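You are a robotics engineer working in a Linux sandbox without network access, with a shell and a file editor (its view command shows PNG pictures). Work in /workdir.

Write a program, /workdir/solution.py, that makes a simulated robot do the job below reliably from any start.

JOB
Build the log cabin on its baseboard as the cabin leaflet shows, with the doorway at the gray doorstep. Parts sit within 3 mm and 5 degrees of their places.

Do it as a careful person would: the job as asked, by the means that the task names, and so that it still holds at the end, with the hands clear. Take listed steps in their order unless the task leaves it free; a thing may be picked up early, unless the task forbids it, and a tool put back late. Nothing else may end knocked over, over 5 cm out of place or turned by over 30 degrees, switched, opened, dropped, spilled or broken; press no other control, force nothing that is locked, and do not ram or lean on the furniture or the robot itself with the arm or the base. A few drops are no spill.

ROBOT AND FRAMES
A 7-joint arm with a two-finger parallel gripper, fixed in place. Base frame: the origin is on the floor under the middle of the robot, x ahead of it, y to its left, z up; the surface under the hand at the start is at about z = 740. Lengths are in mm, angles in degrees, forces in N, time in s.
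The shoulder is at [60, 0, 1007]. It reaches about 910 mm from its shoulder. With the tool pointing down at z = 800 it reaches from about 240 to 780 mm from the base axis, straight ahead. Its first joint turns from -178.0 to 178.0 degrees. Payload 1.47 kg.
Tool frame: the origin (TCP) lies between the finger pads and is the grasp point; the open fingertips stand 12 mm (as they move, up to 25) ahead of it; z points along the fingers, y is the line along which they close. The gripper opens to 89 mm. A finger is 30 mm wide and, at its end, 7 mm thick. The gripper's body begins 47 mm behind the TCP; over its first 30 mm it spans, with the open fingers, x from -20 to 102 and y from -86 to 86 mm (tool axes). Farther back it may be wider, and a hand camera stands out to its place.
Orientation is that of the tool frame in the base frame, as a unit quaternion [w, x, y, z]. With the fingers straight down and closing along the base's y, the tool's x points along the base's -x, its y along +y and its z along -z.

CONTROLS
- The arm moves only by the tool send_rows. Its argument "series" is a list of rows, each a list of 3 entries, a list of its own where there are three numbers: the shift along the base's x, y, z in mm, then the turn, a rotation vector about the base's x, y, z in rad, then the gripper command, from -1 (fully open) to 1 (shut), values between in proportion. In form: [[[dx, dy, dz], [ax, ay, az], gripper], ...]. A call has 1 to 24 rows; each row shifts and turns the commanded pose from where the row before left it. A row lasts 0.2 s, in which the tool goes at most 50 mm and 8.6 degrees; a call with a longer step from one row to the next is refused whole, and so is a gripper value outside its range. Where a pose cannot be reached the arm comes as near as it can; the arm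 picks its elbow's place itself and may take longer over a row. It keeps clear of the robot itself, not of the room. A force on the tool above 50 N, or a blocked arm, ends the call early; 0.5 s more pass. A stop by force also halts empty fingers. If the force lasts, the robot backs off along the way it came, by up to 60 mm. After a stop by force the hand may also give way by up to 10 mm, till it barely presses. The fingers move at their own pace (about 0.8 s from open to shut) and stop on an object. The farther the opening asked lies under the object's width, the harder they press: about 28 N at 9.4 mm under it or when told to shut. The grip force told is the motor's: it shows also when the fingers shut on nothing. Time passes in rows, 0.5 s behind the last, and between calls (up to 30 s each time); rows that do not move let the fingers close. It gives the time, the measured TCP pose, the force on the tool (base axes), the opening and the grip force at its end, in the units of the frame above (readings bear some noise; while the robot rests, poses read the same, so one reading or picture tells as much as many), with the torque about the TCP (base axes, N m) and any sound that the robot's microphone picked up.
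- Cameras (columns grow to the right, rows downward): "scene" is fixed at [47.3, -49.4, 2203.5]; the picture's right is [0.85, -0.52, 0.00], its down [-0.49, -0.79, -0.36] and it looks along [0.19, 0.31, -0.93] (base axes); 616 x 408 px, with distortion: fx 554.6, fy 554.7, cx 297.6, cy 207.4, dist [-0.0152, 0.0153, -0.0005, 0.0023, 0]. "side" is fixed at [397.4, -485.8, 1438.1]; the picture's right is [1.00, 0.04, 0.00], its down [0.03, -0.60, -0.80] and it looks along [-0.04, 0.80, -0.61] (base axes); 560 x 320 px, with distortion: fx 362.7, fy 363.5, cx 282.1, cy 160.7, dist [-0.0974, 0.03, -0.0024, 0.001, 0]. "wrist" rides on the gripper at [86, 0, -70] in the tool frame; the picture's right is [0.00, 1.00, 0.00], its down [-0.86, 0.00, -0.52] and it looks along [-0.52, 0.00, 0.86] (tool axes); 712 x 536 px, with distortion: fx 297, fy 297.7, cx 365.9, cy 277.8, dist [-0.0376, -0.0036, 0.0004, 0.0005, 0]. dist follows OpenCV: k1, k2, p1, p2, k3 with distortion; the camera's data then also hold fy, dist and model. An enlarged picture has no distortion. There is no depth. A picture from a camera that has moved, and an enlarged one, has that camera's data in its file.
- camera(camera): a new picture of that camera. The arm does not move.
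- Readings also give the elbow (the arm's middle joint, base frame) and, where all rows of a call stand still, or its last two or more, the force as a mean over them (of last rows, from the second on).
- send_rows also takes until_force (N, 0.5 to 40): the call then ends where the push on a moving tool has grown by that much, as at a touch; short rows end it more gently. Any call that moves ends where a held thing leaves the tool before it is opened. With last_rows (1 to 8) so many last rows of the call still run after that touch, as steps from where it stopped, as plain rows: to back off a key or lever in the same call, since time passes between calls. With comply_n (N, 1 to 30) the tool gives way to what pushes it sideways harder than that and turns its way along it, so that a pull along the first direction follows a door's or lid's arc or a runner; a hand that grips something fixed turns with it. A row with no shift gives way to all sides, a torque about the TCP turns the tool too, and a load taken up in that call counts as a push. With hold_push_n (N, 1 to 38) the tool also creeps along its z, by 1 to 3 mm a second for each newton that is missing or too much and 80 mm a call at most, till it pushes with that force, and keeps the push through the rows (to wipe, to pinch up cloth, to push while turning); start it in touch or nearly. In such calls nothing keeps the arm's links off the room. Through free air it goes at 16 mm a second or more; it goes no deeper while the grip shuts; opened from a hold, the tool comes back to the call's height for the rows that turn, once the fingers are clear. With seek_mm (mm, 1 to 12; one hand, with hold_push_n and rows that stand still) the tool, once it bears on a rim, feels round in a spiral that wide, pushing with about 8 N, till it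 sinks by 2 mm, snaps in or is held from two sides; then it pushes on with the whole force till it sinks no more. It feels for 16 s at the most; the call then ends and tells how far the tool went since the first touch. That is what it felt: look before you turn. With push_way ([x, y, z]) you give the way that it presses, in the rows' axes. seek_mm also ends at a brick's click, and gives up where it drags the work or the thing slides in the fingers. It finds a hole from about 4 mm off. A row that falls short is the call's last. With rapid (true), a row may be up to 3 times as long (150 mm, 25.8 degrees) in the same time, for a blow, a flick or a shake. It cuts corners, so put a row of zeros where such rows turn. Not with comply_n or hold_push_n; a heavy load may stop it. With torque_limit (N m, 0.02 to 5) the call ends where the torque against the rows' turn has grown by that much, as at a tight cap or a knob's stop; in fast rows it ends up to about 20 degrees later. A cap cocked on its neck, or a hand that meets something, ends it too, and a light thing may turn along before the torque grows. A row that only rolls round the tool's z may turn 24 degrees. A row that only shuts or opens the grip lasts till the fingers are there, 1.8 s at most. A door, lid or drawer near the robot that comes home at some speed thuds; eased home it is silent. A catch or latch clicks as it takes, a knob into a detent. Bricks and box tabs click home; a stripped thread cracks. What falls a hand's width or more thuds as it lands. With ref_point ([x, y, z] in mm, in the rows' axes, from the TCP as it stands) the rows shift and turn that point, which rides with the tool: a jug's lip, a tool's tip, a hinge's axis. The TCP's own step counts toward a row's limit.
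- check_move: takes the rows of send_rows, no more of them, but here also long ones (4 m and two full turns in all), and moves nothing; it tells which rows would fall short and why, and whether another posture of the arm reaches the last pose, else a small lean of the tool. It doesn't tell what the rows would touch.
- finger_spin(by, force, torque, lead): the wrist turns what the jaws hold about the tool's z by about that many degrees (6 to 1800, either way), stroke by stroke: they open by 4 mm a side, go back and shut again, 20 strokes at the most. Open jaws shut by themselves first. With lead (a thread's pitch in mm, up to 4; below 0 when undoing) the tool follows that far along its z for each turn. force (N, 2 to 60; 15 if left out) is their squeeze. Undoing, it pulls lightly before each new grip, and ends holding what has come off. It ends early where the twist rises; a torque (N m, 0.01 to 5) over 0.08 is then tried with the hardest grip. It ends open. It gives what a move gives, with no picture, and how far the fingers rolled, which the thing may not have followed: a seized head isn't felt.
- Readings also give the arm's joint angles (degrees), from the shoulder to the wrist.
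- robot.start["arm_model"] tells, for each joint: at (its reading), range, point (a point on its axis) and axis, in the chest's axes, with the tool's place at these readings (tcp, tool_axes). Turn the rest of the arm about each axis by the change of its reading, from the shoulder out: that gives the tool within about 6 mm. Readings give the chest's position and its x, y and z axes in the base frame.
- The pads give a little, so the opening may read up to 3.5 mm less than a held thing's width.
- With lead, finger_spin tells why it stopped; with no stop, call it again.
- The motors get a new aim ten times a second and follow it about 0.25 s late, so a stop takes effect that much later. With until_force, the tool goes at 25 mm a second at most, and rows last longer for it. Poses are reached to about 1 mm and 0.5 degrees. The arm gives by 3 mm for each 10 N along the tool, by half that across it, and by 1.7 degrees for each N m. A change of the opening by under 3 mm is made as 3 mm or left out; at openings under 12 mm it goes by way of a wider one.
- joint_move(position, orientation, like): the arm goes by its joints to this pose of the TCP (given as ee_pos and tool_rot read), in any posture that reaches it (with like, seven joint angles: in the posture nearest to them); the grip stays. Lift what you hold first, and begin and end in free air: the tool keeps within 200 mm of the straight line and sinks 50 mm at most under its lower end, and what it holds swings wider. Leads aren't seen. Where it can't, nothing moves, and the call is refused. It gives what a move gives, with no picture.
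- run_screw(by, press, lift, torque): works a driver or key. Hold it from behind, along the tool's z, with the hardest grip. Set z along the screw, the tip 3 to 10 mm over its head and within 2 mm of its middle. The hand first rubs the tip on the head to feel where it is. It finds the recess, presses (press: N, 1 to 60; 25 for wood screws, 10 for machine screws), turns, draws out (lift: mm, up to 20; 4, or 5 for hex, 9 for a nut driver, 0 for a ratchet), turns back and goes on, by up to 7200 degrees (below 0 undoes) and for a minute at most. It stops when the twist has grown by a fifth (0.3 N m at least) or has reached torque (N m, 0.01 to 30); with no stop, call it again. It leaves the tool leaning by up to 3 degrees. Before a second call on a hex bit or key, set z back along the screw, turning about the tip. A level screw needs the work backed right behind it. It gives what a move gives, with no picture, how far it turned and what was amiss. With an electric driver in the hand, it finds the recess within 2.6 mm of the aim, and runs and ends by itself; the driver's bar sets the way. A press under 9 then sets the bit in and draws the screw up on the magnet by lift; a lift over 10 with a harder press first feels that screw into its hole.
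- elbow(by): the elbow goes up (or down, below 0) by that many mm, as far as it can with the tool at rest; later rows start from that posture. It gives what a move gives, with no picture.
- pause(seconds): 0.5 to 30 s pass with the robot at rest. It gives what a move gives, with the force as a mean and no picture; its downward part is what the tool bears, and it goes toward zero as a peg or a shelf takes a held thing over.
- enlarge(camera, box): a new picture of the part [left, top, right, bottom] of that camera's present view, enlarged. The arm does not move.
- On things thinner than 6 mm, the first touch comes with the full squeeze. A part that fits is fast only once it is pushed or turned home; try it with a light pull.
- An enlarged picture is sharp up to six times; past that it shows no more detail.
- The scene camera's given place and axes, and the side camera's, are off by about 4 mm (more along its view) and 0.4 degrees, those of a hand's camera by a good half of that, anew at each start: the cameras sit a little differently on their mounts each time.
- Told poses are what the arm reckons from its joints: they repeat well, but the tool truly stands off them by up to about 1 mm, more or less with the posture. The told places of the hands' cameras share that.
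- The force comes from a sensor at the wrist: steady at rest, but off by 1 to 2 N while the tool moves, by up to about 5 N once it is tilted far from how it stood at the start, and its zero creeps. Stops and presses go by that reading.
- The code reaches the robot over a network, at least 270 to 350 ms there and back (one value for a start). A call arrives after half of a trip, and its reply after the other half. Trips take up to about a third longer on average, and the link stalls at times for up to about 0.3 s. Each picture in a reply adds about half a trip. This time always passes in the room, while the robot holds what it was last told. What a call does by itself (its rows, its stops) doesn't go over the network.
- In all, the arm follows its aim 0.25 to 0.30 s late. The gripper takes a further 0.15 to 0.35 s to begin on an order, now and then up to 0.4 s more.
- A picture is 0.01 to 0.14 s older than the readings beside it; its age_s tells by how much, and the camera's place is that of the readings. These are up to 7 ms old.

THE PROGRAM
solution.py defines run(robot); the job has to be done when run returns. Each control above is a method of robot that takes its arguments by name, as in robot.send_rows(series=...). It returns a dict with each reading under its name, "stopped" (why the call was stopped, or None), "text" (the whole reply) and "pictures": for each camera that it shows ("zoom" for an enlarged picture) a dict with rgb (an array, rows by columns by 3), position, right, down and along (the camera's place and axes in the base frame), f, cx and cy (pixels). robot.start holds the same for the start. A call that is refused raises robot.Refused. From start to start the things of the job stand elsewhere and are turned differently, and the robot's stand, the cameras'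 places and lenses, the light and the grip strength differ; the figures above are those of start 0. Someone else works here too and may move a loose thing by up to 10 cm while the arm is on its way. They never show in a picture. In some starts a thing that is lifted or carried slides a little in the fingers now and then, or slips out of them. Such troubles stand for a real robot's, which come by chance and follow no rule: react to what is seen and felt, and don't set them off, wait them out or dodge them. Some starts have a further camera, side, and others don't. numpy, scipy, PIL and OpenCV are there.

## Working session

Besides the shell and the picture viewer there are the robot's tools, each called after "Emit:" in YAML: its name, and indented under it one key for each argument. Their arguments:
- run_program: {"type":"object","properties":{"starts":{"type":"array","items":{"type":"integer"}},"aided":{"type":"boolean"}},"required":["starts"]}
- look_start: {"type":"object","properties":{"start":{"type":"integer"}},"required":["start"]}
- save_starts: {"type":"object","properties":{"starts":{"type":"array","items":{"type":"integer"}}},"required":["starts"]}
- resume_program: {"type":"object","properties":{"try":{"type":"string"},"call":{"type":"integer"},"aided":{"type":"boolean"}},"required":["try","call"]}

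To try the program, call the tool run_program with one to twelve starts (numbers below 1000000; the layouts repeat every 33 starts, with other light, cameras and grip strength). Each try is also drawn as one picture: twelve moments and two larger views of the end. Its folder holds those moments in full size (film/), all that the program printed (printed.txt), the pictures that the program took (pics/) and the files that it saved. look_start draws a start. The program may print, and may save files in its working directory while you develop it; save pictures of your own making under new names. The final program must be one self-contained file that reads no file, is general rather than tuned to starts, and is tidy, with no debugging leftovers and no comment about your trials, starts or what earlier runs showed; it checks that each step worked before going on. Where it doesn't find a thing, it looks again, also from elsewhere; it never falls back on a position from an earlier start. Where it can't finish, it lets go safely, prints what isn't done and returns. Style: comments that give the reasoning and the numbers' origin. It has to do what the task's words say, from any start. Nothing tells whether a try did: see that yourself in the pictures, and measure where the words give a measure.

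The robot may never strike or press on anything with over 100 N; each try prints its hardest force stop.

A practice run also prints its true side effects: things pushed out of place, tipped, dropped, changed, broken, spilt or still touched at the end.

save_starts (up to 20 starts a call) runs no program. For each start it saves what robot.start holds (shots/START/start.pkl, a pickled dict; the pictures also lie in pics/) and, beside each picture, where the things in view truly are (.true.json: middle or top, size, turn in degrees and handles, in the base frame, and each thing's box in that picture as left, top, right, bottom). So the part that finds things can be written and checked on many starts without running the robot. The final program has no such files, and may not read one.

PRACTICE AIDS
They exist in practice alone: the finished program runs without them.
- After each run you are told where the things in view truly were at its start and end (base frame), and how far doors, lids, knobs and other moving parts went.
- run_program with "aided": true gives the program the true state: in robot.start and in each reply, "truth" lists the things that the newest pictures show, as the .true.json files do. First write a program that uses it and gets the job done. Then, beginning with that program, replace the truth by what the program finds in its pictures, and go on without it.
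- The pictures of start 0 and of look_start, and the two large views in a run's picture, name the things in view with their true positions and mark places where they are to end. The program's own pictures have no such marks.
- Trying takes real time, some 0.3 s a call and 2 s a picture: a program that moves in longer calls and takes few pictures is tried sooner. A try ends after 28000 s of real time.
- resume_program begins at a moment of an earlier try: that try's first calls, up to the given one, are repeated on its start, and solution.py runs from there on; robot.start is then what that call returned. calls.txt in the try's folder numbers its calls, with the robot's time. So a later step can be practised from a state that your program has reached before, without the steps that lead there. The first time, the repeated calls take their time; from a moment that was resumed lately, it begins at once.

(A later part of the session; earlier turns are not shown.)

```bash
cd /workdir && ls dev tmp runs | head -150 && wc -l dev/*.py && cat dev/mk.sh dev/res.sh tmp/lg.sh
```

```text
dev:
10_base.py
20_shapes.py
30_vision.py
35_world.py
40_arm.py
50_scout.py
60_plan.py
70_build.py
dbg.py
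e1.py
e2.py
e3.py
e4.py
e5.py
e6.py
e7.py
load.py
mk.sh
res.sh
xlib.py
zz_debug.py

runs:
003_start13
004_start13
005_start13
006_start1
006_start28
007_start0
008_start0
009_start0
010_start0
011_start1
011_start12
011_start2
011_start22
011_start25
011_start28
011_start31
012_start0
013_start0
014_start0
015_start0
016_start0
016_start4
017_start0
017_start1
017_start28
017_start5
018_start1
019_start1
020_start28
021_start28
022_start28
023_start28
024_start31
025_start1
025_start25
025_start28
025_start5

tmp:
a.png
b.png
bp.py
lg.sh
m.py
mkworld.py
mont.py
pfit.py
pfit2.py
resume.py
sc0.png
sc18.png
sc27.png
sc9.png
t1.py
t10.py
t11.py
t12.py
t13.py
t14.py
t15.py
t16.py
t17.py
t2.py
t3.py
t4.py
t5.py
t6.py
t7.py
t8.py
t9.py
w1.pkl
w2.pkl
w22.pkl
w25.pkl
w28.pkl
w31.pkl
x1.py
x2.py
x3.py
x4.py
x5.py
   83 dev/10_base.py
  173 dev/20_shapes.py
  248 dev/30_vision.py
  320 dev/35_world.py
  163 dev/40_arm.py
  195 dev/50_scout.py
  228 dev/60_plan.py
  244 dev/70_build.py
   30 dev/dbg.py
   20 dev/e1.py
   34 dev/e2.py
   34 dev/e3.py
   20 dev/e4.py
   19 dev/e5.py
   23 dev/e6.py
   55 dev/e7.py
    2 dev/load.py
   46 dev/xlib.py
  101 dev/zz_debug.py
 2038 total
#!/bin/bash
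# usage: mk.sh [extra files] -> solution.py
cd /workdir && cat dev/[0-9][0-9]_*.py "$@" > solution.py
#!/bin/bash
# usage: res.sh runs/NNN_startS call [extra files] -> solution.py that resumes from the saved state
cd /workdir; f=$(printf "%s/s%04d.pkl" $1 $2); shift; shift
echo "RESUME='$(base64 -w0 $f)'" > tmp/resume.py; dev/mk.sh dev/zz_debug.py tmp/resume.py "$@"
#!/bin/bash
# lg.sh run-prefix [pattern]
for d in /workdir/runs/$1*; do echo "## $d"; grep -v "^ *File\|^    \|^Traceback" $d/log.txt | grep -E "${2:-.}" | cut -c1-${3:-170}; done
```

```bash
cd /workdir && cat dev/10_base.py dev/20_shapes.py
```

```text
"""Builds the log cabin of the leaflet on its baseboard.

The hand's camera maps the table, and each part's pose is found by fitting a
model of its edges to pictures. A part that lies on its side is first turned
upright. Just above its seat the held part and the cabin are measured in one
picture, so that the errors of the camera's mount and of the arm cancel. Each
part is looked at again once it is let go. Lengths are in mm, angles in degrees.
"""
import functools
import itertools
import math

import cv2
import numpy as np
from numpy.linalg import inv
from scipy.spatial import ConvexHull
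from scipy.spatial.transform import Rotation


# ---------------------------------------------------------------- geometry

UP = np.array([0.0, 0.0, 1.0])


def unit(v):
    v = np.asarray(v, float)
    return v / np.linalg.norm(v, axis=-1, keepdims=True).clip(1e-12)


def wrap(angle):
    return (angle + 180.0) % 360.0 - 180.0


def heading(v):
    return math.degrees(math.atan2(v[1], v[0]))


def level(angle):
    """The level unit vector with that heading."""
    return np.array([math.cos(math.radians(angle)), math.sin(math.radians(angle)), 0.0])


def shift(x=0.0, y=0.0, z=0.0):
    T = np.eye(4)
    T[:3, 3] = x, y, z
    return T


def turn(x=0.0, y=0.0, z=0.0):
    """The pose for a rotation vector in degrees."""
    T = np.eye(4)
    T[:3, :3] = cv2.Rodrigues(np.radians([x, y, z], dtype=float))[0]
    return T


def frame(axes, origin):
    T = shift(*origin)
    T[:3, :3] = axes
    return T


def carry(T, points):
    return np.asarray(points, float) @ T[:3, :3].T + T[:3, 3]


def twist(T):
    """Shift and rotation vector (degrees) of a pose, as six numbers."""
    return np.r_[T[:3, 3], Rotation.from_matrix(T[:3, :3]).as_rotvec(degrees=True)]


def untwist(v):
    return shift(*v[:3]) @ turn(*v[3:])


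def blend(a, b, share):
    """The pose that lies that share of the way from a to b."""
    return a @ untwist(share * twist(inv(a) @ b))


def angle_between(a, b):
    return math.degrees(math.acos(float(np.clip(unit(a) @ unit(b), -1, 1))))


# ---------------------------------------------------------------- the parts
# All sizes were measured in enlarged pictures of the parts. A part's x runs
# along it and its z points up when it stands as in the cabin.

LOG_W, LOG_H = 14.4, 19.5          # section of a log
LOG_ROUND = 3.4                    # radius of the section's corners
CHAMFER = 0.8                      # on the ends and on the notches' shoulders
NOTCH_W, NOTCH_D = 15.8, LOG_H / 4
BAY_X, BAY_Y = 76.0, 38.0          # the walls' middles on the baseboard
BASE_H = 21.2                      # the baseboard's thickness
GABLE_L, GABLE_W, GABLE_H = 134.0, 14.4, 51.2
EAVE_X, EAVE_Z = 58.3, 17.3        # the corner where a gable's slope meets its lip
SLOPE = 30.0
GABLE_WEIGHT = 8.7                 # the middle of its outline's area, over its origin
BOARD_H = 9.0                      # the two boards on which the parts are laid out
RAIL_H = 9.5                       # the rails under the slats
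SLAT_L, SLAT_W, SLAT_H = 200.0, 32.6, 4.8


class Shape:
    """A rigid thing made of convex pieces, each given as (paint, corners)."""

    def __init__(self, pieces):
        self.paints = [paint for paint, _ in pieces]
        self.corners = [np.array(c, float) for _, c in pieces]
        self.points = np.vstack(self.corners)
        self.low, self.high = self.points.min(0), self.points.max(0)
        hulls = [ConvexHull(c) for c in self.corners]
        self.planes = [np.unique(h.equations.round(5), axis=0) for h in hulls]
        # For keeping clear of it, pieces that lie in one row count as one solid.
        lanes = {}
        for paint, corners in zip(self.paints, self.corners):
            lanes.setdefault((paint, round(corners[:, 1].mean())), []).extend(corners)
        self.solids = [np.unique(ConvexHull(c).equations.round(5), axis=0) for c in lanes.values()]
        rows = [row for k, hull in enumerate(hulls) for row in self._edge_samples(k, hull)]
        self.at, self.tangent, self.side_a, self.side_b, self.span, self.piece = (
            np.array(column) for column in zip(*rows))

    def _edge_samples(self, k, hull, step=2.5):
        for face, (corners, neighbours) in enumerate(zip(hull.simplices, hull.neighbors)):
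            for opposite, other in enumerate(neighbours):
                a, b = hull.equations[face, :3], hull.equations[other, :3]
                if other < face or a @ b > 0.9999:
                    continue
                p, q = hull.points[np.delete(corners, opposite)]
                length = np.linalg.norm(q - p)
                count = max(1, round(length / step))
                for point in p + np.outer((np.arange(count) + 0.5) / count, q - p):
                    # Where two pieces of one paint join, the picture shows no edge.
                    if not any((planes[:, :3] @ point + planes[:, 3]).max() < 0.02
                               for j, planes in enumerate(self.planes)
                               if j != k and self.paints[j] == self.paints[k]):
                        yield point, (q - p) / length, a, b, length / count, k


def box(x0, x1, y0, y1, z0, z1):
    return list(itertools.product((x0, x1), (y0, y1), (z0, z1)))


def log_section(inset=0.0):
    arc = np.radians([0, 30, 60, 90])
    return [(sy * (LOG_W / 2 - LOG_ROUND + (LOG_ROUND - inset) * math.cos(a)),
             sz * (LOG_H / 2 - LOG_ROUND + (LOG_ROUND - inset) * math.sin(a)))
            for sy in (-1, 1) for sz in (-1, 1) for a in arc]


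def log_pieces(length, notches, y=0.0, sill=False):
    """A log; a sill is a log's upper half."""
    floor = 0.0 if sill else -LOG_H
    cuts = [-length / 2] + [n + s * NOTCH_W / 2 for n in notches for s in (-1, 1)] + [length / 2]
    pieces = [[(x, y + sy, max(sz, floor))
               for x, inset in ((a, CHAMFER), (a + CHAMFER, 0), (b - CHAMFER, 0), (b, CHAMFER))
               for sy, sz in log_section(inset)] for a, b in zip(cuts[::2], cuts[1::2])]
    pieces += [box(n - NOTCH_W / 2 - CHAMFER, n + NOTCH_W / 2 + CHAMFER, y - LOG_W / 2, y + LOG_W / 2,
                   max(-NOTCH_D, floor), NOTCH_D) for n in notches]
    return [("log", corners) for corners in pieces]


def gable_pieces():
    """The origin lies half a log's height over the foot, as for the logs."""
    inner, outer, end = BAY_Y - NOTCH_W / 2, BAY_Y + NOTCH_W / 2, GABLE_L / 2
    outlines = [[(-EAVE_X, NOTCH_D), (EAVE_X, NOTCH_D), (EAVE_X, EAVE_Z), (0, GABLE_H),
                 (-EAVE_X, EAVE_Z)], [(-inner, 0), (inner, 0), (inner, NOTCH_D), (-inner, NOTCH_D)]]
    for s in (-1, 1):
        lip = [(EAVE_X, 0), (end, 0), (end, 19.4), (61.3, 22.0), (EAVE_X, EAVE_Z)]
        foot = [(outer, 0), (EAVE_X, 0), (EAVE_X, NOTCH_D), (outer, NOTCH_D)]
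        outlines += [[(s * x, z) for x, z in outline] for outline in (lip, foot)]
    return [("gable", [(x, s * GABLE_W / 2, z - LOG_H / 2) for x, z in outline for s in (-1, 1)])
            for outline in outlines]


SHAPES = {
    "long": Shape(log_pieces(190.0, (-BAY_X, BAY_X))),
    "end": Shape(log_pieces(114.0, (-BAY_Y, BAY_Y))),
    "door": Shape(log_pieces(75.0, (18.5,))),        # its notch is at the +x end
    "gable": Shape(gable_pieces()),
    "slat": Shape([("slat", box(-SLAT_L / 2, SLAT_L / 2, -SLAT_W / 2, SLAT_W / 2,
                                -SLAT_H / 2, SLAT_H / 2))]),
    "board": Shape([("board", box(-145, 145, -159.5, 159.5, 0, BOARD_H))]),
    # The baseboard's origin lies between its two sills; the doorstep is toward -y.
    "base": Shape([("base", box(-121.8, 121.8, -91.8, 75.6, -BASE_H, -1.5)
                    + box(-118.8, 118.8, -88.8, 72.6, -BASE_H, 0)),
                   ("step", box(-21.2, 21.2, -71.2, -48.8, 0, 5.7))]
                  + log_pieces(190.0, (-BAY_X, BAY_X), -BAY_Y, sill=True)
                  + log_pieces(190.0, (-BAY_X, BAY_X), BAY_Y, sill=True)),
}


class Body:
    """A thing of some kind and its pose in the base frame."""

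    def __init__(self, kind, T, shape=None):
        self.kind, self.shape, self.T = kind, shape or SHAPES[kind], T
        self.aloft = False         # in the hand it casts no shadow on its own outline
        self.match = 0.0           # share of its outline that the last fit found in the pictures

    @property
    def middle(self):
        return carry(self.T, (self.shape.low + self.shape.high) / 2)

    @property
    def points(self):
        return carry(self.T, self.shape.points)

    @property
    def size(self):
        return self.shape.high - self.shape.low

    @property
    def resting(self):
        """The quarter turns about x that bring the body's z nearest to upright."""
        return max((turn(x=angle) for angle in (0, 90, 180, 270)), key=lambda Q: (self.T @ Q)[2, 2])

    @property
    def upright(self):
        return abs(self.resting[2, 2]) > 0.5

    def near(self, other, gap):
        """A rough test: may the two be within that gap?"""
        spans = np.linalg.norm(self.size) + np.linalg.norm(other.size)
        return np.linalg.norm(self.middle - other.middle) < spans / 2 + gap

    def distance(self, points):
        """How far each point lies outside the body, at the least; below 0 inside."""
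        local = carry(inv(self.T), points)
        found = np.maximum(local - self.shape.high, self.shape.low - local).max(-1)
        close = found < 25
        found[close] = np.min([(local[close] @ planes[:, :3].T + planes[:, 3]).max(-1, initial=-99)
                               for planes in self.shape.solids], axis=0)
        return found

    def hits(self, eye, targets, short=0.3):
        """For each target, the piece (or -1) that the sight line meets `short` mm before it."""
        back = inv(self.T)
        eye, targets = carry(back, eye), carry(back, targets)
        rays = targets - eye
        ends = 1 - short / np.linalg.norm(rays, axis=1)
        first, found = ends.copy(), np.full(len(targets), -1)
        with np.errstate(divide="ignore", invalid="ignore"):
            cuts = (np.array([self.shape.low, self.shape.high])[:, None] - eye) / rays
            near = np.flatnonzero(cuts.min(0).max(1) < np.minimum(cuts.max(0).min(1), ends))
            for k, planes in enumerate(self.shape.planes if len(near) else ()):
                # The pieces are shrunk a little, or an edge would hide itself.
                gap = planes[:, :3] @ eye + planes[:, 3] + 0.08
                rate = rays[near] @ planes[:, :3].T
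                cut = -gap / rate
                enter = np.where(rate < 0, cut, 0).max(1)
                leave = np.where(rate >= 0, cut, np.inf).min(1)
                met = (enter < leave) & (enter < first[near])
                first[near[met]], found[near[met]] = enter[met], k
        return found
```

```bash
cd /workdir && cat dev/70_build.py
```

```text
# ---------------------------------------------------------------- handling the parts

class Builder(Scout):
    """Takes the parts and sets them into the cabin."""

    def pick(self, grip):
        body, arm = grip.body, self.arm
        arm.grip(grip.opening)
        self.travel(grip.T @ shift(z=-HOVER))
        # A last look, as someone may have moved the part while the arm was on its way.
        seen = body.T
        fit_along(body, [self.shot(surroundings(body, 30))], SLIDING,
                  self.world.cabin + self.world.loose, shift(*body.middle))
        if body.match < 0.3 or abs(body.points - carry(seen, body.shape.points)).max() > 5:
            raise Trouble(f"the {body.kind} isn't where it was seen")
        T = body.T @ inv(seen) @ grip.T
        self.go(T @ shift(z=-28))
        self.go(T, step=4.0, until_force=5)
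        arm.grip(0.0)
        # The pads give, so that the opening reads up to 3.5 mm less than the width.
        if not grip.width - 4.5 < arm.opening < grip.opening - 3.5:
            raise Trouble(f"the fingers shut to {arm.opening:.0f} mm on the {body.kind}")
        self.world.loose.remove(body)
        self.held, self.hold, self.width, body.aloft = body, grip.hold, arm.opening, True
        self.go(T @ shift(z=-10), T @ shift(z=-HOVER), step=15.0)
        self.check_hold()

    def check_hold(self):
        if self.arm.opening < self.width - 4:
            raise Trouble(f"the {self.held.kind} slipped out")

    def let_go(self, spare=8.0):
        """Opens the fingers a little. The part counts as loose where the hand had it."""
        body, self.held = self.held, None
        body.T, body.aloft = self.arm.pose @ self.hold, False
        self.world.loose.append(body)
        self.arm.grip(self.width + spare + 1)
        return body

    def withdraw(self):
        T = self.arm.aim
        self.go(T @ shift(z=-8), step=8.0)
        self.go(T @ shift(z=-HOVER))

    def put(self, poses):
        """Sets the held part down in the first of the poses that suits the hand, and gives that."""
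        for pose in poses:
            T = pose @ inv(self.hold)
            way = [shift(z=3) @ T @ shift(z=-back) for back in (0, 20, HOVER)]
            hand = hand_points(round(self.width + 11))
            if all(strain(P) < 0.8 and self.world.clearance(carry(P, hand), (), 2) > 1.3 for P in way):
                break
        else:
            raise Trouble(f"there is no room to set the {self.held.kind} down")
        self.travel(shift(z=40) @ T)
        self.check_hold()
        self.go(shift(z=10) @ T)
        self.arm.move(shift(z=-6) @ T, step=1.5, until_force=4)
        self.let_go(10.0)
        self.arm.settle()
        self.withdraw()
        return pose

    def find_cabin(self, views):
        """Measures where the cabin stands. Its height is known by touch."""
        world = self.world
        fit(world.cabin, views, [3, 3, 0.01, 0.01, 0.01, 0.7], world.loose + [self.held] * bool(self.held),
            (4, 2, 1.2))
        if world.base.match < 0.25:
            raise Trouble("the baseboard isn't where it was seen")

    def line_up(self, pose):
        """Measures the held part and the cabin in one picture; gives the tool's pose for seating.

        The picture is taken beside the wall, so that the part stands out against other colours.
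        """
        world, body = self.world, self.held
        T = world.base.T @ pose @ inv(self.hold)
        side = unit((world.base.T @ pose)[:3, 1] * [1, 1, 0])
        side *= np.sign(side @ (T[:3, 3] - world.base.T[:3, 3]))
        self.travel(eased(shift(*38 * side + 70 * UP) @ T))
        self.check_hold()
        view = self.shot(carry(self.arm.aim, box(-20, 130, -85, 85, 80, 80)))
        body.T = view.tool @ self.hold
        self.find_cabin([view])
        # The pads leave the part free only to slide and swivel between them.
        give = 0.3 if body.kind == "slat" else 1.0
        fit_along(body, [view], [5, 0.5, give, 0.2, 1.5 * give, 0.3], world.cabin,
                  view.tool @ shift(z=15))
        self.hold = inv(view.tool) @ body.T
        if body.match < 0.25:
            raise Trouble(f"the {body.kind} isn't to be seen in the fingers")
        return world.base.T @ pose @ inv(self.hold)

    def seat(self, seat, pose):
        """Lowers the held part into its seat, and lets go once it has sunk all the way."""
        for _ in range(3):
            T = self.line_up(pose)
            up = (self.world.base.T @ pose)[:3, 2]
            up *= np.sign(up[2])
            self.go(shift(*26 * up) @ T, shift(*13 * up) @ T, step=25.0)
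            self.check_hold()
            touched = self.arm.move(shift(*-4 * up) @ T, step=1.2, until_force=4)
            self.height = (self.arm.pose - T)[:3, 3] @ up
            # A log whose notch has missed stays 4.9 mm high.
            say('   h %.1f'%self.height, bool(touched))
            if touched and self.height < (5.0 if seat.kind == "slat" else 2.6):
                break
            self.go(shift(*26 * up) @ T, step=10.0)
        else:
            raise Trouble(f"the {seat.name} doesn't go in")
        self.check_hold()
        body = self.let_go()
        self.withdraw()
        return body

    def misfit(self, body, seat):
        """Looks at a part in the cabin; gives how far it is off, as a share of what is allowed."""
        views = self.look_across(body)
        self.find_cabin(views)
        place = self.world.base.T @ seat.T
        place = min((place @ twin for twin in TWINS[seat.kind]),
                    key=lambda T: np.linalg.norm(T - body.T))
        body.T = place
        fit([body], views, [3, 3, 3, 0.3, 2, 2], self.world.cabin, (5, 2.5, 1.2))
        off = twist(inv(place) @ body.T)
        return max(np.linalg.norm(off[:3]) / 3.0, np.linalg.norm(off[3:]) / 5.0)

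    def shove(self, start, end):
        """Pushes with the shut fingers from one tool pose to another."""
        self.arm.grip(0.0)
        self.travel(start @ shift(z=-HOVER))
        self.go(start @ shift(z=-25))
        self.go(start, step=4.0, until_force=5)
        self.arm.move(end, step=3.0, until_force=6)
        self.go(shift(*8 * unit((start - end)[:3, 3])) @ self.arm.aim, step=4.0)
        self.withdraw()

    def take(self, body, seat):
        """Picks the part in a grip in which it can be seated and gives its pose there; or None."""
        for grip in grips(body, for_seating=True) if body.upright else ():
            if is_free(self.world, grip):
                pose = seating(self.world, seat, grip.hold, grip.width)
                if pose is not None:
                    self.pick(grip)
                    return pose
        return None

    def prepare(self, body):
        """Does the next thing that is needed before a part can be taken for its seat."""
        world = self.world
        grip = any_grip(world, body)
        if grip is None:
            way = shoving(world, body)
            if way is None:
                raise Trouble(f"the {body.kind} can't be gripped")
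            self.shove(*way)
        elif body.upright:
            self.pick(grip)
            self.put(free_spots(world, body))
        else:
            self.pick(grip)
            pose = self.put(ledge_spots(world, body))
            if body.kind == "gable":
                self.shove(*righting(pose))

    def fetch(self, seat):
        """Takes a part for the seat; gives the pose in which it is to be let go there."""
        for _ in range(10):
            parts = [body for body in self.world.loose if body.kind == seat.kind]
            if not parts:
                raise Trouble(f"no {seat.kind} is to be seen")
            body = self.examine(min(parts, key=lambda part: (not part.upright, radius(part.middle))))
            if body:
                pose = self.take(body, seat)
                if pose is not None:
                    return pose
                self.prepare(body)
        raise Trouble(f"no {seat.kind} could be taken")

    def add(self, seat):
        pose = self.fetch(seat)
        for _ in range(3):
            body = self.seat(seat, pose)
            if self.misfit(body, seat) < 0.8 or seat.kind == "slat":  # TEMP
                break
            pose = self.take(body, seat)
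            if pose is None:
                raise Trouble(f"the {seat.name} sits badly")
        else:
            raise Trouble(f"the {seat.name} sits badly")
        self.world.loose.remove(body)
        if seat.kind != "slat":
            body.T = self.world.base.T @ seat.T
        self.world.placed.append(body)

    def free_hand(self):
        """Backs off after a step has failed, and sets down what the hand still holds."""
        arm = self.arm
        if self.held and arm.opening < self.width - 4:
            self.held = None
        if not self.held and arm.asked == 0 and arm.opening > 4:
            arm.grip(arm.opening + 9)
        if self.world.clearance(carry(arm.pose, hand_points(round(arm.opening))), (), 20) < 20:
            arm.move(arm.aim @ shift(z=-40), step=15.0)
        if self.held:
            self.put(free_spots(self.world, self.held))

    def take_stock(self, seats):
        """Surveys the table anew, and looks closer at parts of which there seem to be too many."""
        world = self.world
        world.revise(self.survey(world.table), None)
        for body in sorted(world.loose, key=lambda part: part.match):
            count = sum(part.kind == body.kind for part in world.loose)
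            if body in world.loose and count > sum(seat.kind == body.kind for seat in seats):
                self.examine(body)

    def build(self, seats):
        self.map_table()
        failures = 0
        while seats:
            try:
                self.add(seats[0])
                seats.pop(0)
                failures = 0
            except Trouble as trouble:
                say('TROUBLE', trouble)
                failures += 1
                if failures > 5:
                    raise
                self.free_hand()
                kinds = [sorted(thing.kind for thing in things) for things in (seats, self.world.loose)]
                if failures > 2 or kinds[0] != kinds[1]:
                    self.take_stock(seats)


def surroundings(body, spare):
    low, high = body.shape.low - spare, body.shape.high + spare
    return carry(body.T, box(low[0], high[0], low[1], high[1], low[2], high[2]))


def run(robot):
    seats = leaflet_seats()
    Builder(robot).build(seats)
```

```bash
cd /workdir && cat dev/60_plan.py
```

```text
# ---------------------------------------------------------------- seats and grips

HOVER = 50.0                       # the hand comes to a part, and leaves it, straight over this way
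SLAT_GAP = 3.0
HALF_TURNS = [np.eye(4), turn(x=180), turn(z=180), turn(y=180)]
TWINS = {"long": HALF_TURNS, "end": HALF_TURNS, "slat": HALF_TURNS,   # turns that leave a part alike
         "door": HALF_TURNS[:2], "gable": HALF_TURNS[::2]}


class Seat:
    """A part's place in the cabin, as a pose in the baseboard's frame."""

    def __init__(self, name, kind, T):
        self.name, self.kind, self.T = name, kind, T
        self.entries = [T]         # the poses in which the part may be let go
        if kind == "slat":
            # Square to the back slope the hand would be out of reach, and its lower finger would
            # land on the slat below. So a slat is set on its upper edge, less steep than the roof.
            edge = shift(y=SLAT_W / 2, z=-SLAT_H / 2)
            self.entries = [T @ shift(y=SLAT_GAP) @ edge @ turn(x=-less) @ inv(edge)
                            for less in (9, 13, 17, 21)]


def leaflet_seats():
    """The cabin leaflet's steps 2 to 10. Each course lies half a log over the one before."""
    seats = []
    for course in range(1, 8):
        z = course * LOG_H / 2
        sides = (("left", -1), ("right", 1))
        if course % 2:
            kind = "end" if course < 7 else "gable"
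            parts = [(side, kind, shift(s * BAY_X, 0, z) @ turn(z=90)) for side, s in sides]
        else:
            parts = [("back", "long", shift(0, BAY_Y, z))]
            parts += [("front", "long", shift(0, -BAY_Y, z))] if course == 6 else [
                (side, "door", shift(s * (BAY_X - 18.5), -BAY_Y, z) @ turn(z=90 - s * 90))
                for side, s in sides]
        seats += [Seat(f"{side} {kind} of course {course}", kind, T) for side, kind, T in parts]
    eave = shift(0, -EAVE_X, 3 * LOG_H + EAVE_Z) @ turn(x=SLOPE)
    return seats + [Seat(f"{row} {side} slat", "slat",
                         turn(z=yaw) @ eave @ shift(y=(k + 0.5) * SLAT_W, z=SLAT_H / 2))
                    for k, row in enumerate(("lower", "upper"))
                    for side, yaw in (("back", 180), ("front", 0))]


class Grip:
    """A way to take a part across its section: the tool's pose and the opening to come with."""

    def __init__(self, body, T, hold, width, opening):
        self.body, self.T, self.width, self.opening = body, T, width, opening
        self.hold = hold           # the part's pose in the tool frame


def grips(body, for_seating):
    """The reachable grips on a part, best first.

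    For seating, the pads lie flat on the part, and its end (a doorway log's notched one) lies
    45 to 97 mm ahead, where the camera measures it well.
    """
    half = body.size[0] / 2
    best = {"door": -13.0}.get(body.kind, max(0.0, half - 88))
    stations = [best + s * gap for gap in (0, 5, 10, 18, 30, 45, 62, 80) for s in (-1, 1)][1:]
    rises = {"slat": (1.5,), "gable": (13.0, 22.0)}.get(body.kind, (2.5, 6.0, 10.5))
    if not body.upright:
        rises = (2.5, 6.0)
        if body.kind == "gable":                               # foot to apex, or foot to lip
            rises, stations = (2.5, 6.0, 10.5), (0, -7, 7, -half - 1, half + 1)
    pitches = (0, -10, 10, -20, 20) if for_seating else (0, -15, 15, -30, 30, -45, 45)
    rolls = (0,) if for_seating else (0, -10, 10, -20, 20)
    # A doorway log is short enough to be taken by its ends too.
    flips = (0, 180, 90, 270) if body.kind == "door" and not for_seating else (0, 180)
    options = itertools.product(flips, stations, rises, pitches, rolls, (12.0, 6.0))

    def cost(option):
        flip, along, rise, pitch, roll, spare = option
        return (abs(along - best) / 20 + rises.index(rise) + abs(pitch) / 15 + abs(roll) / 5
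                + 1.5 * (spare < 12) + wrists[flip] / 200 + flip % 180 / 20)

    frames = {flip: body.resting @ turn(z=flip) for flip in flips}
    wrists = {flip: abs(wrap(heading((body.T @ F)[:3, 0]) - bearing(body.middle)))
              for flip, F in frames.items()}
    sections = {}
    for flip, along, rise, pitch, roll, spare in sorted(options, key=cost):
        if abs(along) > (13 if flip % 180 else half + 1) or for_seating and (
                not 45 <= half - along <= 97 or body.kind == "door" and flip):
            continue
        if (flip, along) not in sections:
            points = carry(inv(frames[flip]), body.shape.at)
            across = points[abs(points[:, 0] - along) < 15, 1]
            sections[flip, along] = across.min(), across.max(), points[:, 2].min(), np.ptp(points[:, 2])
        low, high, under, tall = sections[flip, along]
        if rise + (high - low) * abs(math.sin(math.radians(roll))) > tall - 3.2:
            continue                                           # the higher pad would miss the part
        # `rise` is the height of the fingertips' lowest corner over the part's underside.
        height = under + rise + 15 * abs(math.sin(math.radians(pitch))) \
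            + (high - low) / 2 * abs(math.sin(math.radians(roll)))
        tips = frames[flip] @ shift(along, (low + high) / 2, height)
        hand = turn(y=pitch) @ turn(x=180) @ shift(z=-tip_ahead(high - low))
        T = body.T @ tips @ turn(x=roll) @ hand
        if max(strain(T), strain(T @ shift(z=-HOVER))) < 0.95:
            # Rolled pads may or may not turn the part with them, so half of the roll is assumed.
            yield Grip(body, T, inv(tips @ turn(x=roll / 2) @ hand), high - low,
                       min(FULL_OPEN, high - low + spare + 0.4 * abs(roll)))


def is_free(world, grip):
    """Do the hand, on its way in and as it shuts, and the part, on its way out, stay clear?"""
    body = grip.body
    way = [grip.T @ shift(z=-back) for back in (0, 12, 28, HOVER)]
    return (all(world.clearance(carry(T, hand_points(round(grip.opening))), (), 2) >= 1.3 for T in way)
            and world.clearance(carry(grip.T, hand_points(round(grip.width))), [body], 2) >= 1.3
            and all(world.clearance(carry(T @ inv(grip.T) @ body.T, body.shape.at[::4]), [body], 2) > 0
                    for T in way[1:]))


def any_grip(world, body):
    return next((grip for grip in grips(body, for_seating=False) if is_free(world, grip)), None)


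def seating(world, seat, hold, width):
    """The pose, in the baseboard's frame, in which a part so held can be let go; or None."""
    for entry in seat.entries:
        poses = [entry @ twin for twin in TWINS[seat.kind]]
        tools = [(world.base.T @ pose @ inv(hold), pose) for pose in poses]
        for T, pose in sorted(tools, key=lambda pair: strain(pair[0])):
            if T[2, 2] < -0.7 and max(strain(T), strain(shift(z=25) @ T)) < 0.92 and all(
                    world.clearance(carry(T @ shift(z=-back), hand_points(round(width + 8))), (), 2)
                    > 0.4 for back in (0, 10, 25)):
                return pose
    return None


def free_spots(world, body):
    """Poses in which the part would lie as it does now, but level, clear of all and easy to reach."""
    under = carry(inv(body.resting), body.shape.points)[:, 2].min()
    spots = carry(world.table, [(u, v, 0) for u in range(-560, 561, 20)
                                for v in range(60 - int(TABLE[1] / 2), 61, 20)])
    for spot in sorted(spots, key=lambda p: abs(radius(p) - 480) + math.dist(p, body.middle) / 4):
        for swing in (0, 180, 90, -90):
            T = (shift(*spot[:2], world.ground(spot[None])[0] - under)
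                 @ turn(z=heading(world.table[:3, 0]) + swing) @ inv(body.resting))
            points = carry(T, body.shape.at[::4])
            if np.ptp(world.ground(points)) == 0 and world.has_room(points, 22.0, body):
                yield T


def ledge_spots(world, body):
    """Poses on the boards' edges from which a lying part rolls off once it is let go.

    Its weight's middle lies 2.5 mm past the edge. The 9 mm drop gives a log a
    quarter turn; a gable, whose foot is to overhang, stays leaning on the edge.
    """
    lying = inv(body.resting)
    low = carry(lying, body.shape.points).min(0)
    weight = carry(lying, [0, 0, GABLE_WEIGHT if body.kind == "gable" else 0])
    spots = []
    for board, yaw, flip in itertools.product(world.boards, (0, 90, 180, 270), (0, 180)):
        pose = turn(z=flip) @ shift(0, -weight[1], -low[2]) @ lying
        if body.kind != "gable" or pose[1, 2] > 0:
            half = abs(carry(turn(z=yaw), board.shape.high))
            reach = half[0] + 0.6 * low[0]
            spots += [(board.T @ turn(z=yaw) @ shift(along, -half[1] - 2.5, BOARD_H), pose)
                      for along in np.arange(-reach, reach, 15.0)]
    for edge, pose in sorted(spots, key=lambda spot: abs(radius(spot[0][:3, 3]) - 480)):
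        points = carry(pose, body.shape.at[::4])
        swept = carry(edge, np.vstack([points, points - [0, 16, 5], points - [0, 32, 5]]))
        if not (world.on_table(carry(edge, [0, -10, 0])) and world.has_room(swept, 12.0, body)):
            continue
        way = righting(edge @ pose) if body.kind == "gable" else ()
        if all(strain(T) < 0.8 and world.clearance(carry(T, hand_points(0)), (), 2) > 1.3 for T in way):
            yield edge @ pose


def righting(T):
    """From where to where the shut fingers push the foot of a gable that was let go on a ledge.

    The gable rises round the ledge and stands once its foot is 17 mm from it. The
    fingers sink as the foot's upper edge does, and lean back to leave it room.
    """
    weight = carry(T, [0, 0, GABLE_WEIGHT]) - (GABLE_W / 2 + BOARD_H) * UP
    edge = shift(*weight) @ turn(z=heading(T[:3, 2]) - 90) @ shift(y=2.5)
    hand = min((turn(x=15) @ shift(0, -7, tip_ahead(0)) @ upright_hand(yaw) for yaw in (0, 180)),
               key=lambda H: strain(edge @ H))
    return edge @ shift(0, -44, 15) @ hand, edge @ shift(0, -17, 7) @ hand


def shoving(world, body):
    """From where to where the shut fingers push a hemmed-in part along itself; or None.

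    That is as far as it takes for a grip, or else as far as the part will go.
    """
    here, longest = body.T, (20, None)

    @functools.lru_cache(None)
    def comes_free(ahead, distance):
        body.T = shift(*distance * level(ahead)) @ here
        grip, body.T = any_grip(world, body), here
        return grip is not None

    for lean, aside, rise, yaw, flip in itertools.product(
            (0, -20, 20), (0, -4, 4), (3.0, 10.5), (90, -90, 0, 180), (0, 180)):
        ahead = heading(here[:3, 0]) + flip
        points = carry(turn(z=-ahead) @ here, body.shape.at)
        tail = points[points[:, 0] < points[:, 0].min() + 3]
        nose = points[(points[:, 0] > points[:, 0].max() - 10) & (points[:, 2] > points[:, 2].min() + 3)]
        behind = 6 + (7 if yaw % 180 else 15)                  # a gap, and half of the fingers
        start = (turn(z=ahead) @ shift(tail[:, 0].min() - behind, tail[:, 1].mean() + aside,
                                       tail[:, 2].min() + rise)
                 @ turn(x=lean) @ shift(z=tip_ahead(0)) @ upright_hand(yaw))
        if rise > np.ptp(tail[:, 2]) - 3.5 or any(
                world.clearance(carry(start @ shift(z=-back), hand_points(0)), (), 2) < 1
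                for back in (0, 20, HOVER)):
            continue
        for distance in range(0, 151, 10):
            way = turn(z=ahead) @ shift(x=distance)
            end = way @ turn(z=-ahead) @ start
            # The part may brush along what it lies against.
            if not (world.on_table(body.middle + distance * level(ahead)) and strain(end) < 0.9
                    and world.clearance(carry(way, nose), [body], 2) > -2.5
                    and world.clearance(carry(end, hand_points(0)), [body], 2) > 0):
                break
            if distance % 30 == 20 and comes_free(ahead, distance - 10):
                return start, end
            if distance > longest[0]:
                longest = distance, (start, end)
    return longest[1]
```

```bash
cd /workdir && cat dev/30_vision.py
```

```text
# ---------------------------------------------------------------- pictures

# The hand's camera in the tool frame, as the robot's data give it.
EYE = frame(np.c_[[0, 1, 0], unit([-0.856, 0, -0.517]), unit([-0.517, 0, 0.856])],
            [85.8, 0.0, -70.7])
# Paints as ranges of (ln R/G, ln B/G), which shading hardly changes: from the
# lit to the shaded look, read off pictures that were balanced on the baseboard.
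PAINTS = {
    "log": ((0.40, -0.45), (0.70, -0.65)),
    "gable": ((0.26, -0.72), (0.56, -0.88)),
    "slat": ((-0.30, -0.18), (-0.90, -0.62)),
    "base": ((-0.26, -0.57), (-0.36, -0.85)),
    "step": ((-0.03, -0.03), (0.0, 0.0)),
    "board": ((0.06, -0.20), (0.13, -0.36)),
    "table": ((-0.20, 0.14), (-0.45, 0.32)),
}
TABLE_TINT = np.array([-0.25, 0.18])


def tint(rgb):
    """The 4 grey levels that are added keep the grain of dark pixels small."""
    logs = np.log(np.maximum(rgb, 0) + 4.0)
    return logs[..., [0, 2]] - logs[..., 1:2]


def likeness(paint, tints, spread=0.2):
    a, b = np.array(PAINTS[paint], np.float32)
    along = np.clip((tints - a) @ (b - a) / ((b - a) @ (b - a)), 0, 1)
    return np.exp(-((tints - a - along[..., None] * (b - a)) ** 2).sum(-1) / spread ** 2)


def colour_cast(views):
    """The table is the bluest thing in the room, which tells how a camera shifts all tints."""
    rgb = np.vstack([view.rgb[::3, ::3].reshape(-1, 3) for view in views])
    tints = tint(rgb[(rgb.max(1) > 60) & (rgb.max(1) < 250)])
    blue = tints[:, 1] - tints[:, 0]
    return np.median(tints[blue > np.percentile(blue, 99) - 0.15], axis=0) - TABLE_TINT


def tip_ahead(opening):
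    """The fingertips' lead over the TCP: on 55 mm links they swing from 12 (open) to 25 mm."""
    return math.sqrt(55.0 ** 2 - (opening / 2 - 9.0) ** 2) - 30.0


class View:
    """A picture without distortion, and the camera that took it."""

    def __init__(self, picture, opening=None, mount=np.eye(4), cast=np.zeros(2)):
        self.f, self.centre = picture["f"], np.array([picture["cx"], picture["cy"]])
        rgb = np.asarray(picture["rgb"], np.float32)
        self.known = np.ones(rgb.shape[:2], np.float32)
        if picture.get("dist") is not None:
            told = np.array([[self.f, 0, self.centre[0]], [0, picture["fy"], self.centre[1]],
                             [0, 0, 1]])
            ideal = told.copy()
            ideal[1, 1] = self.f
            rgb, self.known = (cv2.undistort(image, told, np.array(picture["dist"], float),
                                             None, ideal) for image in (rgb, self.known))
        self.rgb = cv2.GaussianBlur(rgb, (0, 0), 0.7)
        axes = Rotation.from_matrix(np.c_[picture["right"], picture["down"], picture["along"]])
        self.told = frame(axes.as_matrix(), picture["position"])
        self.T = self.told @ mount
        self.cast = cast
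        self.opening = opening     # None for a fixed camera

    @property
    def eye(self):
        return self.T[:3, 3]

    @property
    def tool(self):
        return self.told @ inv(EYE)

    def project(self, points):
        local = carry(inv(self.T), points)
        depth = local[..., 2].clip(1.0)
        return self.centre + self.f * local[..., :2] / depth[..., None], depth

    def sees(self, points, margin=4):
        """Which points lie in the picture and aren't behind the fingers."""
        pixels, depth = self.project(points)
        size = np.array(self.rgb.shape[1::-1])
        seen = (depth > 20) & ((pixels > margin) & (pixels < size - 1 - margin)).all(-1)
        if self.opening is not None:
            eye, local = carry(inv(self.tool), self.eye), carry(inv(self.tool), points)
            reach = np.minimum(1, (tip_ahead(self.opening) + 3 - eye[2])
                               / (local[..., 2] - eye[2]).clip(1e-3))
            seen &= eye[0] + reach * (local[..., 0] - eye[0]) > 20
        return seen

    def covered(self, bodies, spare=1.5):
        """A mask of the pixels that the bodies take up, with some mm to spare."""
        mask = np.zeros(self.known.shape, np.uint8)
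        for body in bodies:
            for corners in body.shape.corners:
                pixels, depth = self.project(carry(body.T, corners))
                if depth.min() > 20:
                    outline = cv2.convexHull(pixels.round().astype(np.int32))
                    cv2.fillConvexPoly(mask, outline, 1)
                    cv2.polylines(mask, [outline], True, 1, 1 + int(2 * spare * self.f / depth.min()))
        return mask

    def sample(self, pixels, image=None):
        return cv2.remap(self.rgb if image is None else image, pixels.astype(np.float32), None,
                         cv2.INTER_LINEAR, borderMode=cv2.BORDER_REPLICATE)


class Edges:
    """A body's visible edge points in a view, each with the picture's edges across it."""

    def __init__(self, body, view, others, reach):
        shape, R = body.shape, body.T[:3, :3]
        at, a, b = carry(body.T, shape.at), shape.side_a @ R.T, shape.side_b @ R.T
        sight = unit(at - view.eye)
        swap = ((a - b) * sight).sum(1) > 0
        a, b = np.where(swap[:, None], b, a), np.where(swap[:, None], a, b)
        face_a, face_b = -(a * sight).sum(1), -(b * sight).sum(1)
        outline = (face_a > 0) & (face_b <= 0)
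        # The light comes from above: a crease shows where its faces rise differently.
        crease = (face_b > 0.15) & ((a * b).sum(1) < 0.75) & (abs(a[:, 2] - b[:, 2]) > 0.4)
        keep = np.flatnonzero((outline | crease) & view.sees(at))
        for other in others:
            keep = keep[other.hits(view.eye, at[keep]) < 0]
        self.view, self.at, self.span = view, at[keep], shape.span[keep]
        self.count = len(keep)
        if not self.count:
            return
        a, b, sight, outline, face_a = a[keep], b[keep], sight[keep], outline[keep], face_a[keep]
        tangent = shape.tangent[keep] @ R.T
        self.span = self.span * np.linalg.norm(np.cross(tangent, sight), axis=1)
        # `across` is square to the edge and to the sight line, and leads away from face a.
        self.across = unit(np.cross(tangent, sight))
        over_a = np.cross(tangent, a)
        over_a *= -np.sign((over_a * b).sum(1, keepdims=True))
        self.across *= -np.sign((self.across * over_a).sum(1, keepdims=True) + 1e-9)
        paints = np.array(shape.paints)[shape.piece[keep]]
        alike = ~outline
        for other in others:
            behind = other.hits(view.eye, self.at + self.across + 300 * sight)
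            alike |= (behind >= 0) & (np.array(other.shape.paints)[behind] == paints)
        brighter = np.where(outline, 0, np.sign(a[:, 2] - b[:, 2]))
        shaded = outline & (a[:, 2] < 0.1) & (face_a > 0.12)
        self._search(reach, paints, alike, brighter, shaded)
        self.sure = ~alike
        # The foot of a steep face runs into its own shadow, so it is a poor measure.
        self.worth = self.span * np.where(shaded, 1.0 if body.aloft else 0.15, 1.0)

    def _search(self, reach, paints, alike, brighter, shaded):
        view = self.view
        pixels, depth = view.project(self.at)
        self.grain = depth / view.f                              # mm for a pixel
        pitch = max(np.median(self.grain), 0.2)
        way = view.project(self.at + pitch * self.across)[0] - pixels
        n = int(reach / pitch) + 6
        steps = np.arange(-n, n + 1)
        line = pixels[:, None] + steps[None, :, None] * way[:, None]
        aside = way[:, None, ::-1] * [1.5, -1.5]
        rgb = sum(view.sample(line + k * aside) for k in (-1, 0, 1)) / 3
        rise = np.linalg.norm(rgb[:, 2:] - rgb[:, :-2], axis=2)
        before, peak, after = rise[:, 2:-4], rise[:, 3:-3], rise[:, 4:-2]
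        self.offsets = pitch * (steps[4:-4] + np.clip(
            0.5 * (after - before) / np.maximum(2 * peak - before - after, 1e-3), -0.5, 0.5))
        inner = (rgb[:, 1:-7] + rgb[:, 2:-6]) / 2
        outer = (rgb[:, 6:-2] + rgb[:, 7:-1]) / 2
        contrast = np.linalg.norm(np.log((inner + 15) / (outer + 15)), axis=2)
        step_down = (inner - outer).sum(2) > 0
        dark = np.clip((48 - inner.max(2)) / 22, 0, 1)
        like_in, like_out = np.zeros((2,) + peak.shape)
        for paint in set(paints):
            rows = paints == paint
            like_in[rows] = likeness(paint, tint(inner[rows]) - view.cast)
            like_out[rows] = likeness(paint, tint(outer[rows]) - view.cast)
        # An outline has the part's paint inside and another outside. A steep
        # face may be nearly black, and is darker than the ground behind it.
        trust = np.where(shaded[:, None], np.maximum(like_in, dark) * np.where(step_down, 0.2, 1),
                         np.maximum(like_in, 0.25 * dark)) * (1 - 0.9 * like_out)
        order = np.where(brighter[:, None] == 0, 0.3, 0.6 * (step_down == (brighter[:, None] > 0)))
        trust = np.where(alike[:, None], order * np.maximum(like_in, like_out), trust)
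        self.weights = (trust * contrast ** 2 / (contrast ** 2 + 0.25 ** 2)
                        * ((peak > before) & (peak >= after) & (peak > 3)))

    def pull(self, moved, width):
        """Mean offset and weight of the picture's edges near points that have `moved` across."""
        width = np.maximum(width, 0.7 * self.grain)[:, None]
        gaps = self.offsets - moved[:, None]
        near = self.weights * np.exp(-0.5 * (gaps / width) ** 2)
        total = near.sum(1)
        return (near * gaps).sum(1) / (total + 1e-9), total / (total + 0.15)


def fit(bodies, views, slack, others=(), reach=(6, 3, 1.5), about=None, mount_slack=None):
    """Moves the bodies as one until their edges lie on the pictures' edges.

    slack: how far (mm and degrees, in the frame `about`) they are expected to be off.
    With mount_slack the camera's seat on the hand is fitted too, and returned.
    Sets each body's match.
    """
    about = bodies[0].T.copy() if about is None else about
    starts, seats = [b.T for b in bodies], [v.T for v in views]
    everything = list(bodies) + [b for b in others if b not in bodies
                                 and any(b.near(own, 40) for own in bodies)]
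    stiffness = np.r_[slack, np.full(6, 1e-6) if mount_slack is None else mount_slack] ** -2.0
    change = np.zeros(12)
    for limit in reach:
        seen = [(b, Edges(b, v, everything, limit)) for b in bodies for v in views]
        seen = [(b, e) for b, e in seen if e.count]
        here = about @ untwist(change[:6])
        slopes = [np.c_[_slopes(e, here), -_slopes(e, e.view.T)] for _, e in seen]
        step = np.zeros(12)
        for width in limit * np.array([0.6, 0.45, 0.35, 0.25, 0.18, 0.18]):
            normal, side = np.diag(stiffness), -stiffness * (change + step)
            for (_, e), slope in zip(seen, slopes):
                gap, weight = e.pull(slope @ step, width)
                # Neighbouring points err alike: 8 mm of edge count as one measurement.
                weight = weight * e.worth / 8 / (0.15 ** 2 + (0.4 * e.grain) ** 2)
                normal, side = normal + (slope.T * weight) @ slope, side + slope.T @ (weight * gap)
            step += np.linalg.solve(normal, side)
        change += step
        for body, start in zip(bodies, starts):
            body.T = about @ untwist(change[:6]) @ inv(about) @ start
        for view, seat in zip(views, seats):
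            view.T = seat @ untwist(change[6:])
    for body in bodies:
        found, total = 0.0, 15.0   # a scrap of outline proves little
        for (owner, e), slope in zip(seen, slopes):
            if owner is body:
                found += (e.pull(slope @ step, 0.4)[1] * e.span)[e.sure].sum()
                total += e.span[e.sure].sum()
        body.match = found / total
    return untwist(change[6:])


def fit_along(body, views, slack, others, about):
    """Fits a part that may have slid far along itself, which its long edges wouldn't show."""
    start, tries = body.T, []
    for slide in (0, -7, 7, -14, 14, -21, 21, -28, 28):
        body.T = start @ shift(x=slide)
        fit([body], views, slack, others, (5, 2.5, 1.2), about)
        tries.append((body.match - 0.001 * abs(slide), body.T))
    body.match, body.T = max(tries, key=lambda pair: pair[0])


def _slopes(edges, T):
    """How far each point moves across its edge for 1 mm or 1 degree of a twist in frame T."""
    moment = np.radians(np.cross(edges.at - T[:3, 3], edges.across))
    return np.c_[edges.across @ T[:3, :3], moment @ T[:3, :3]]
```

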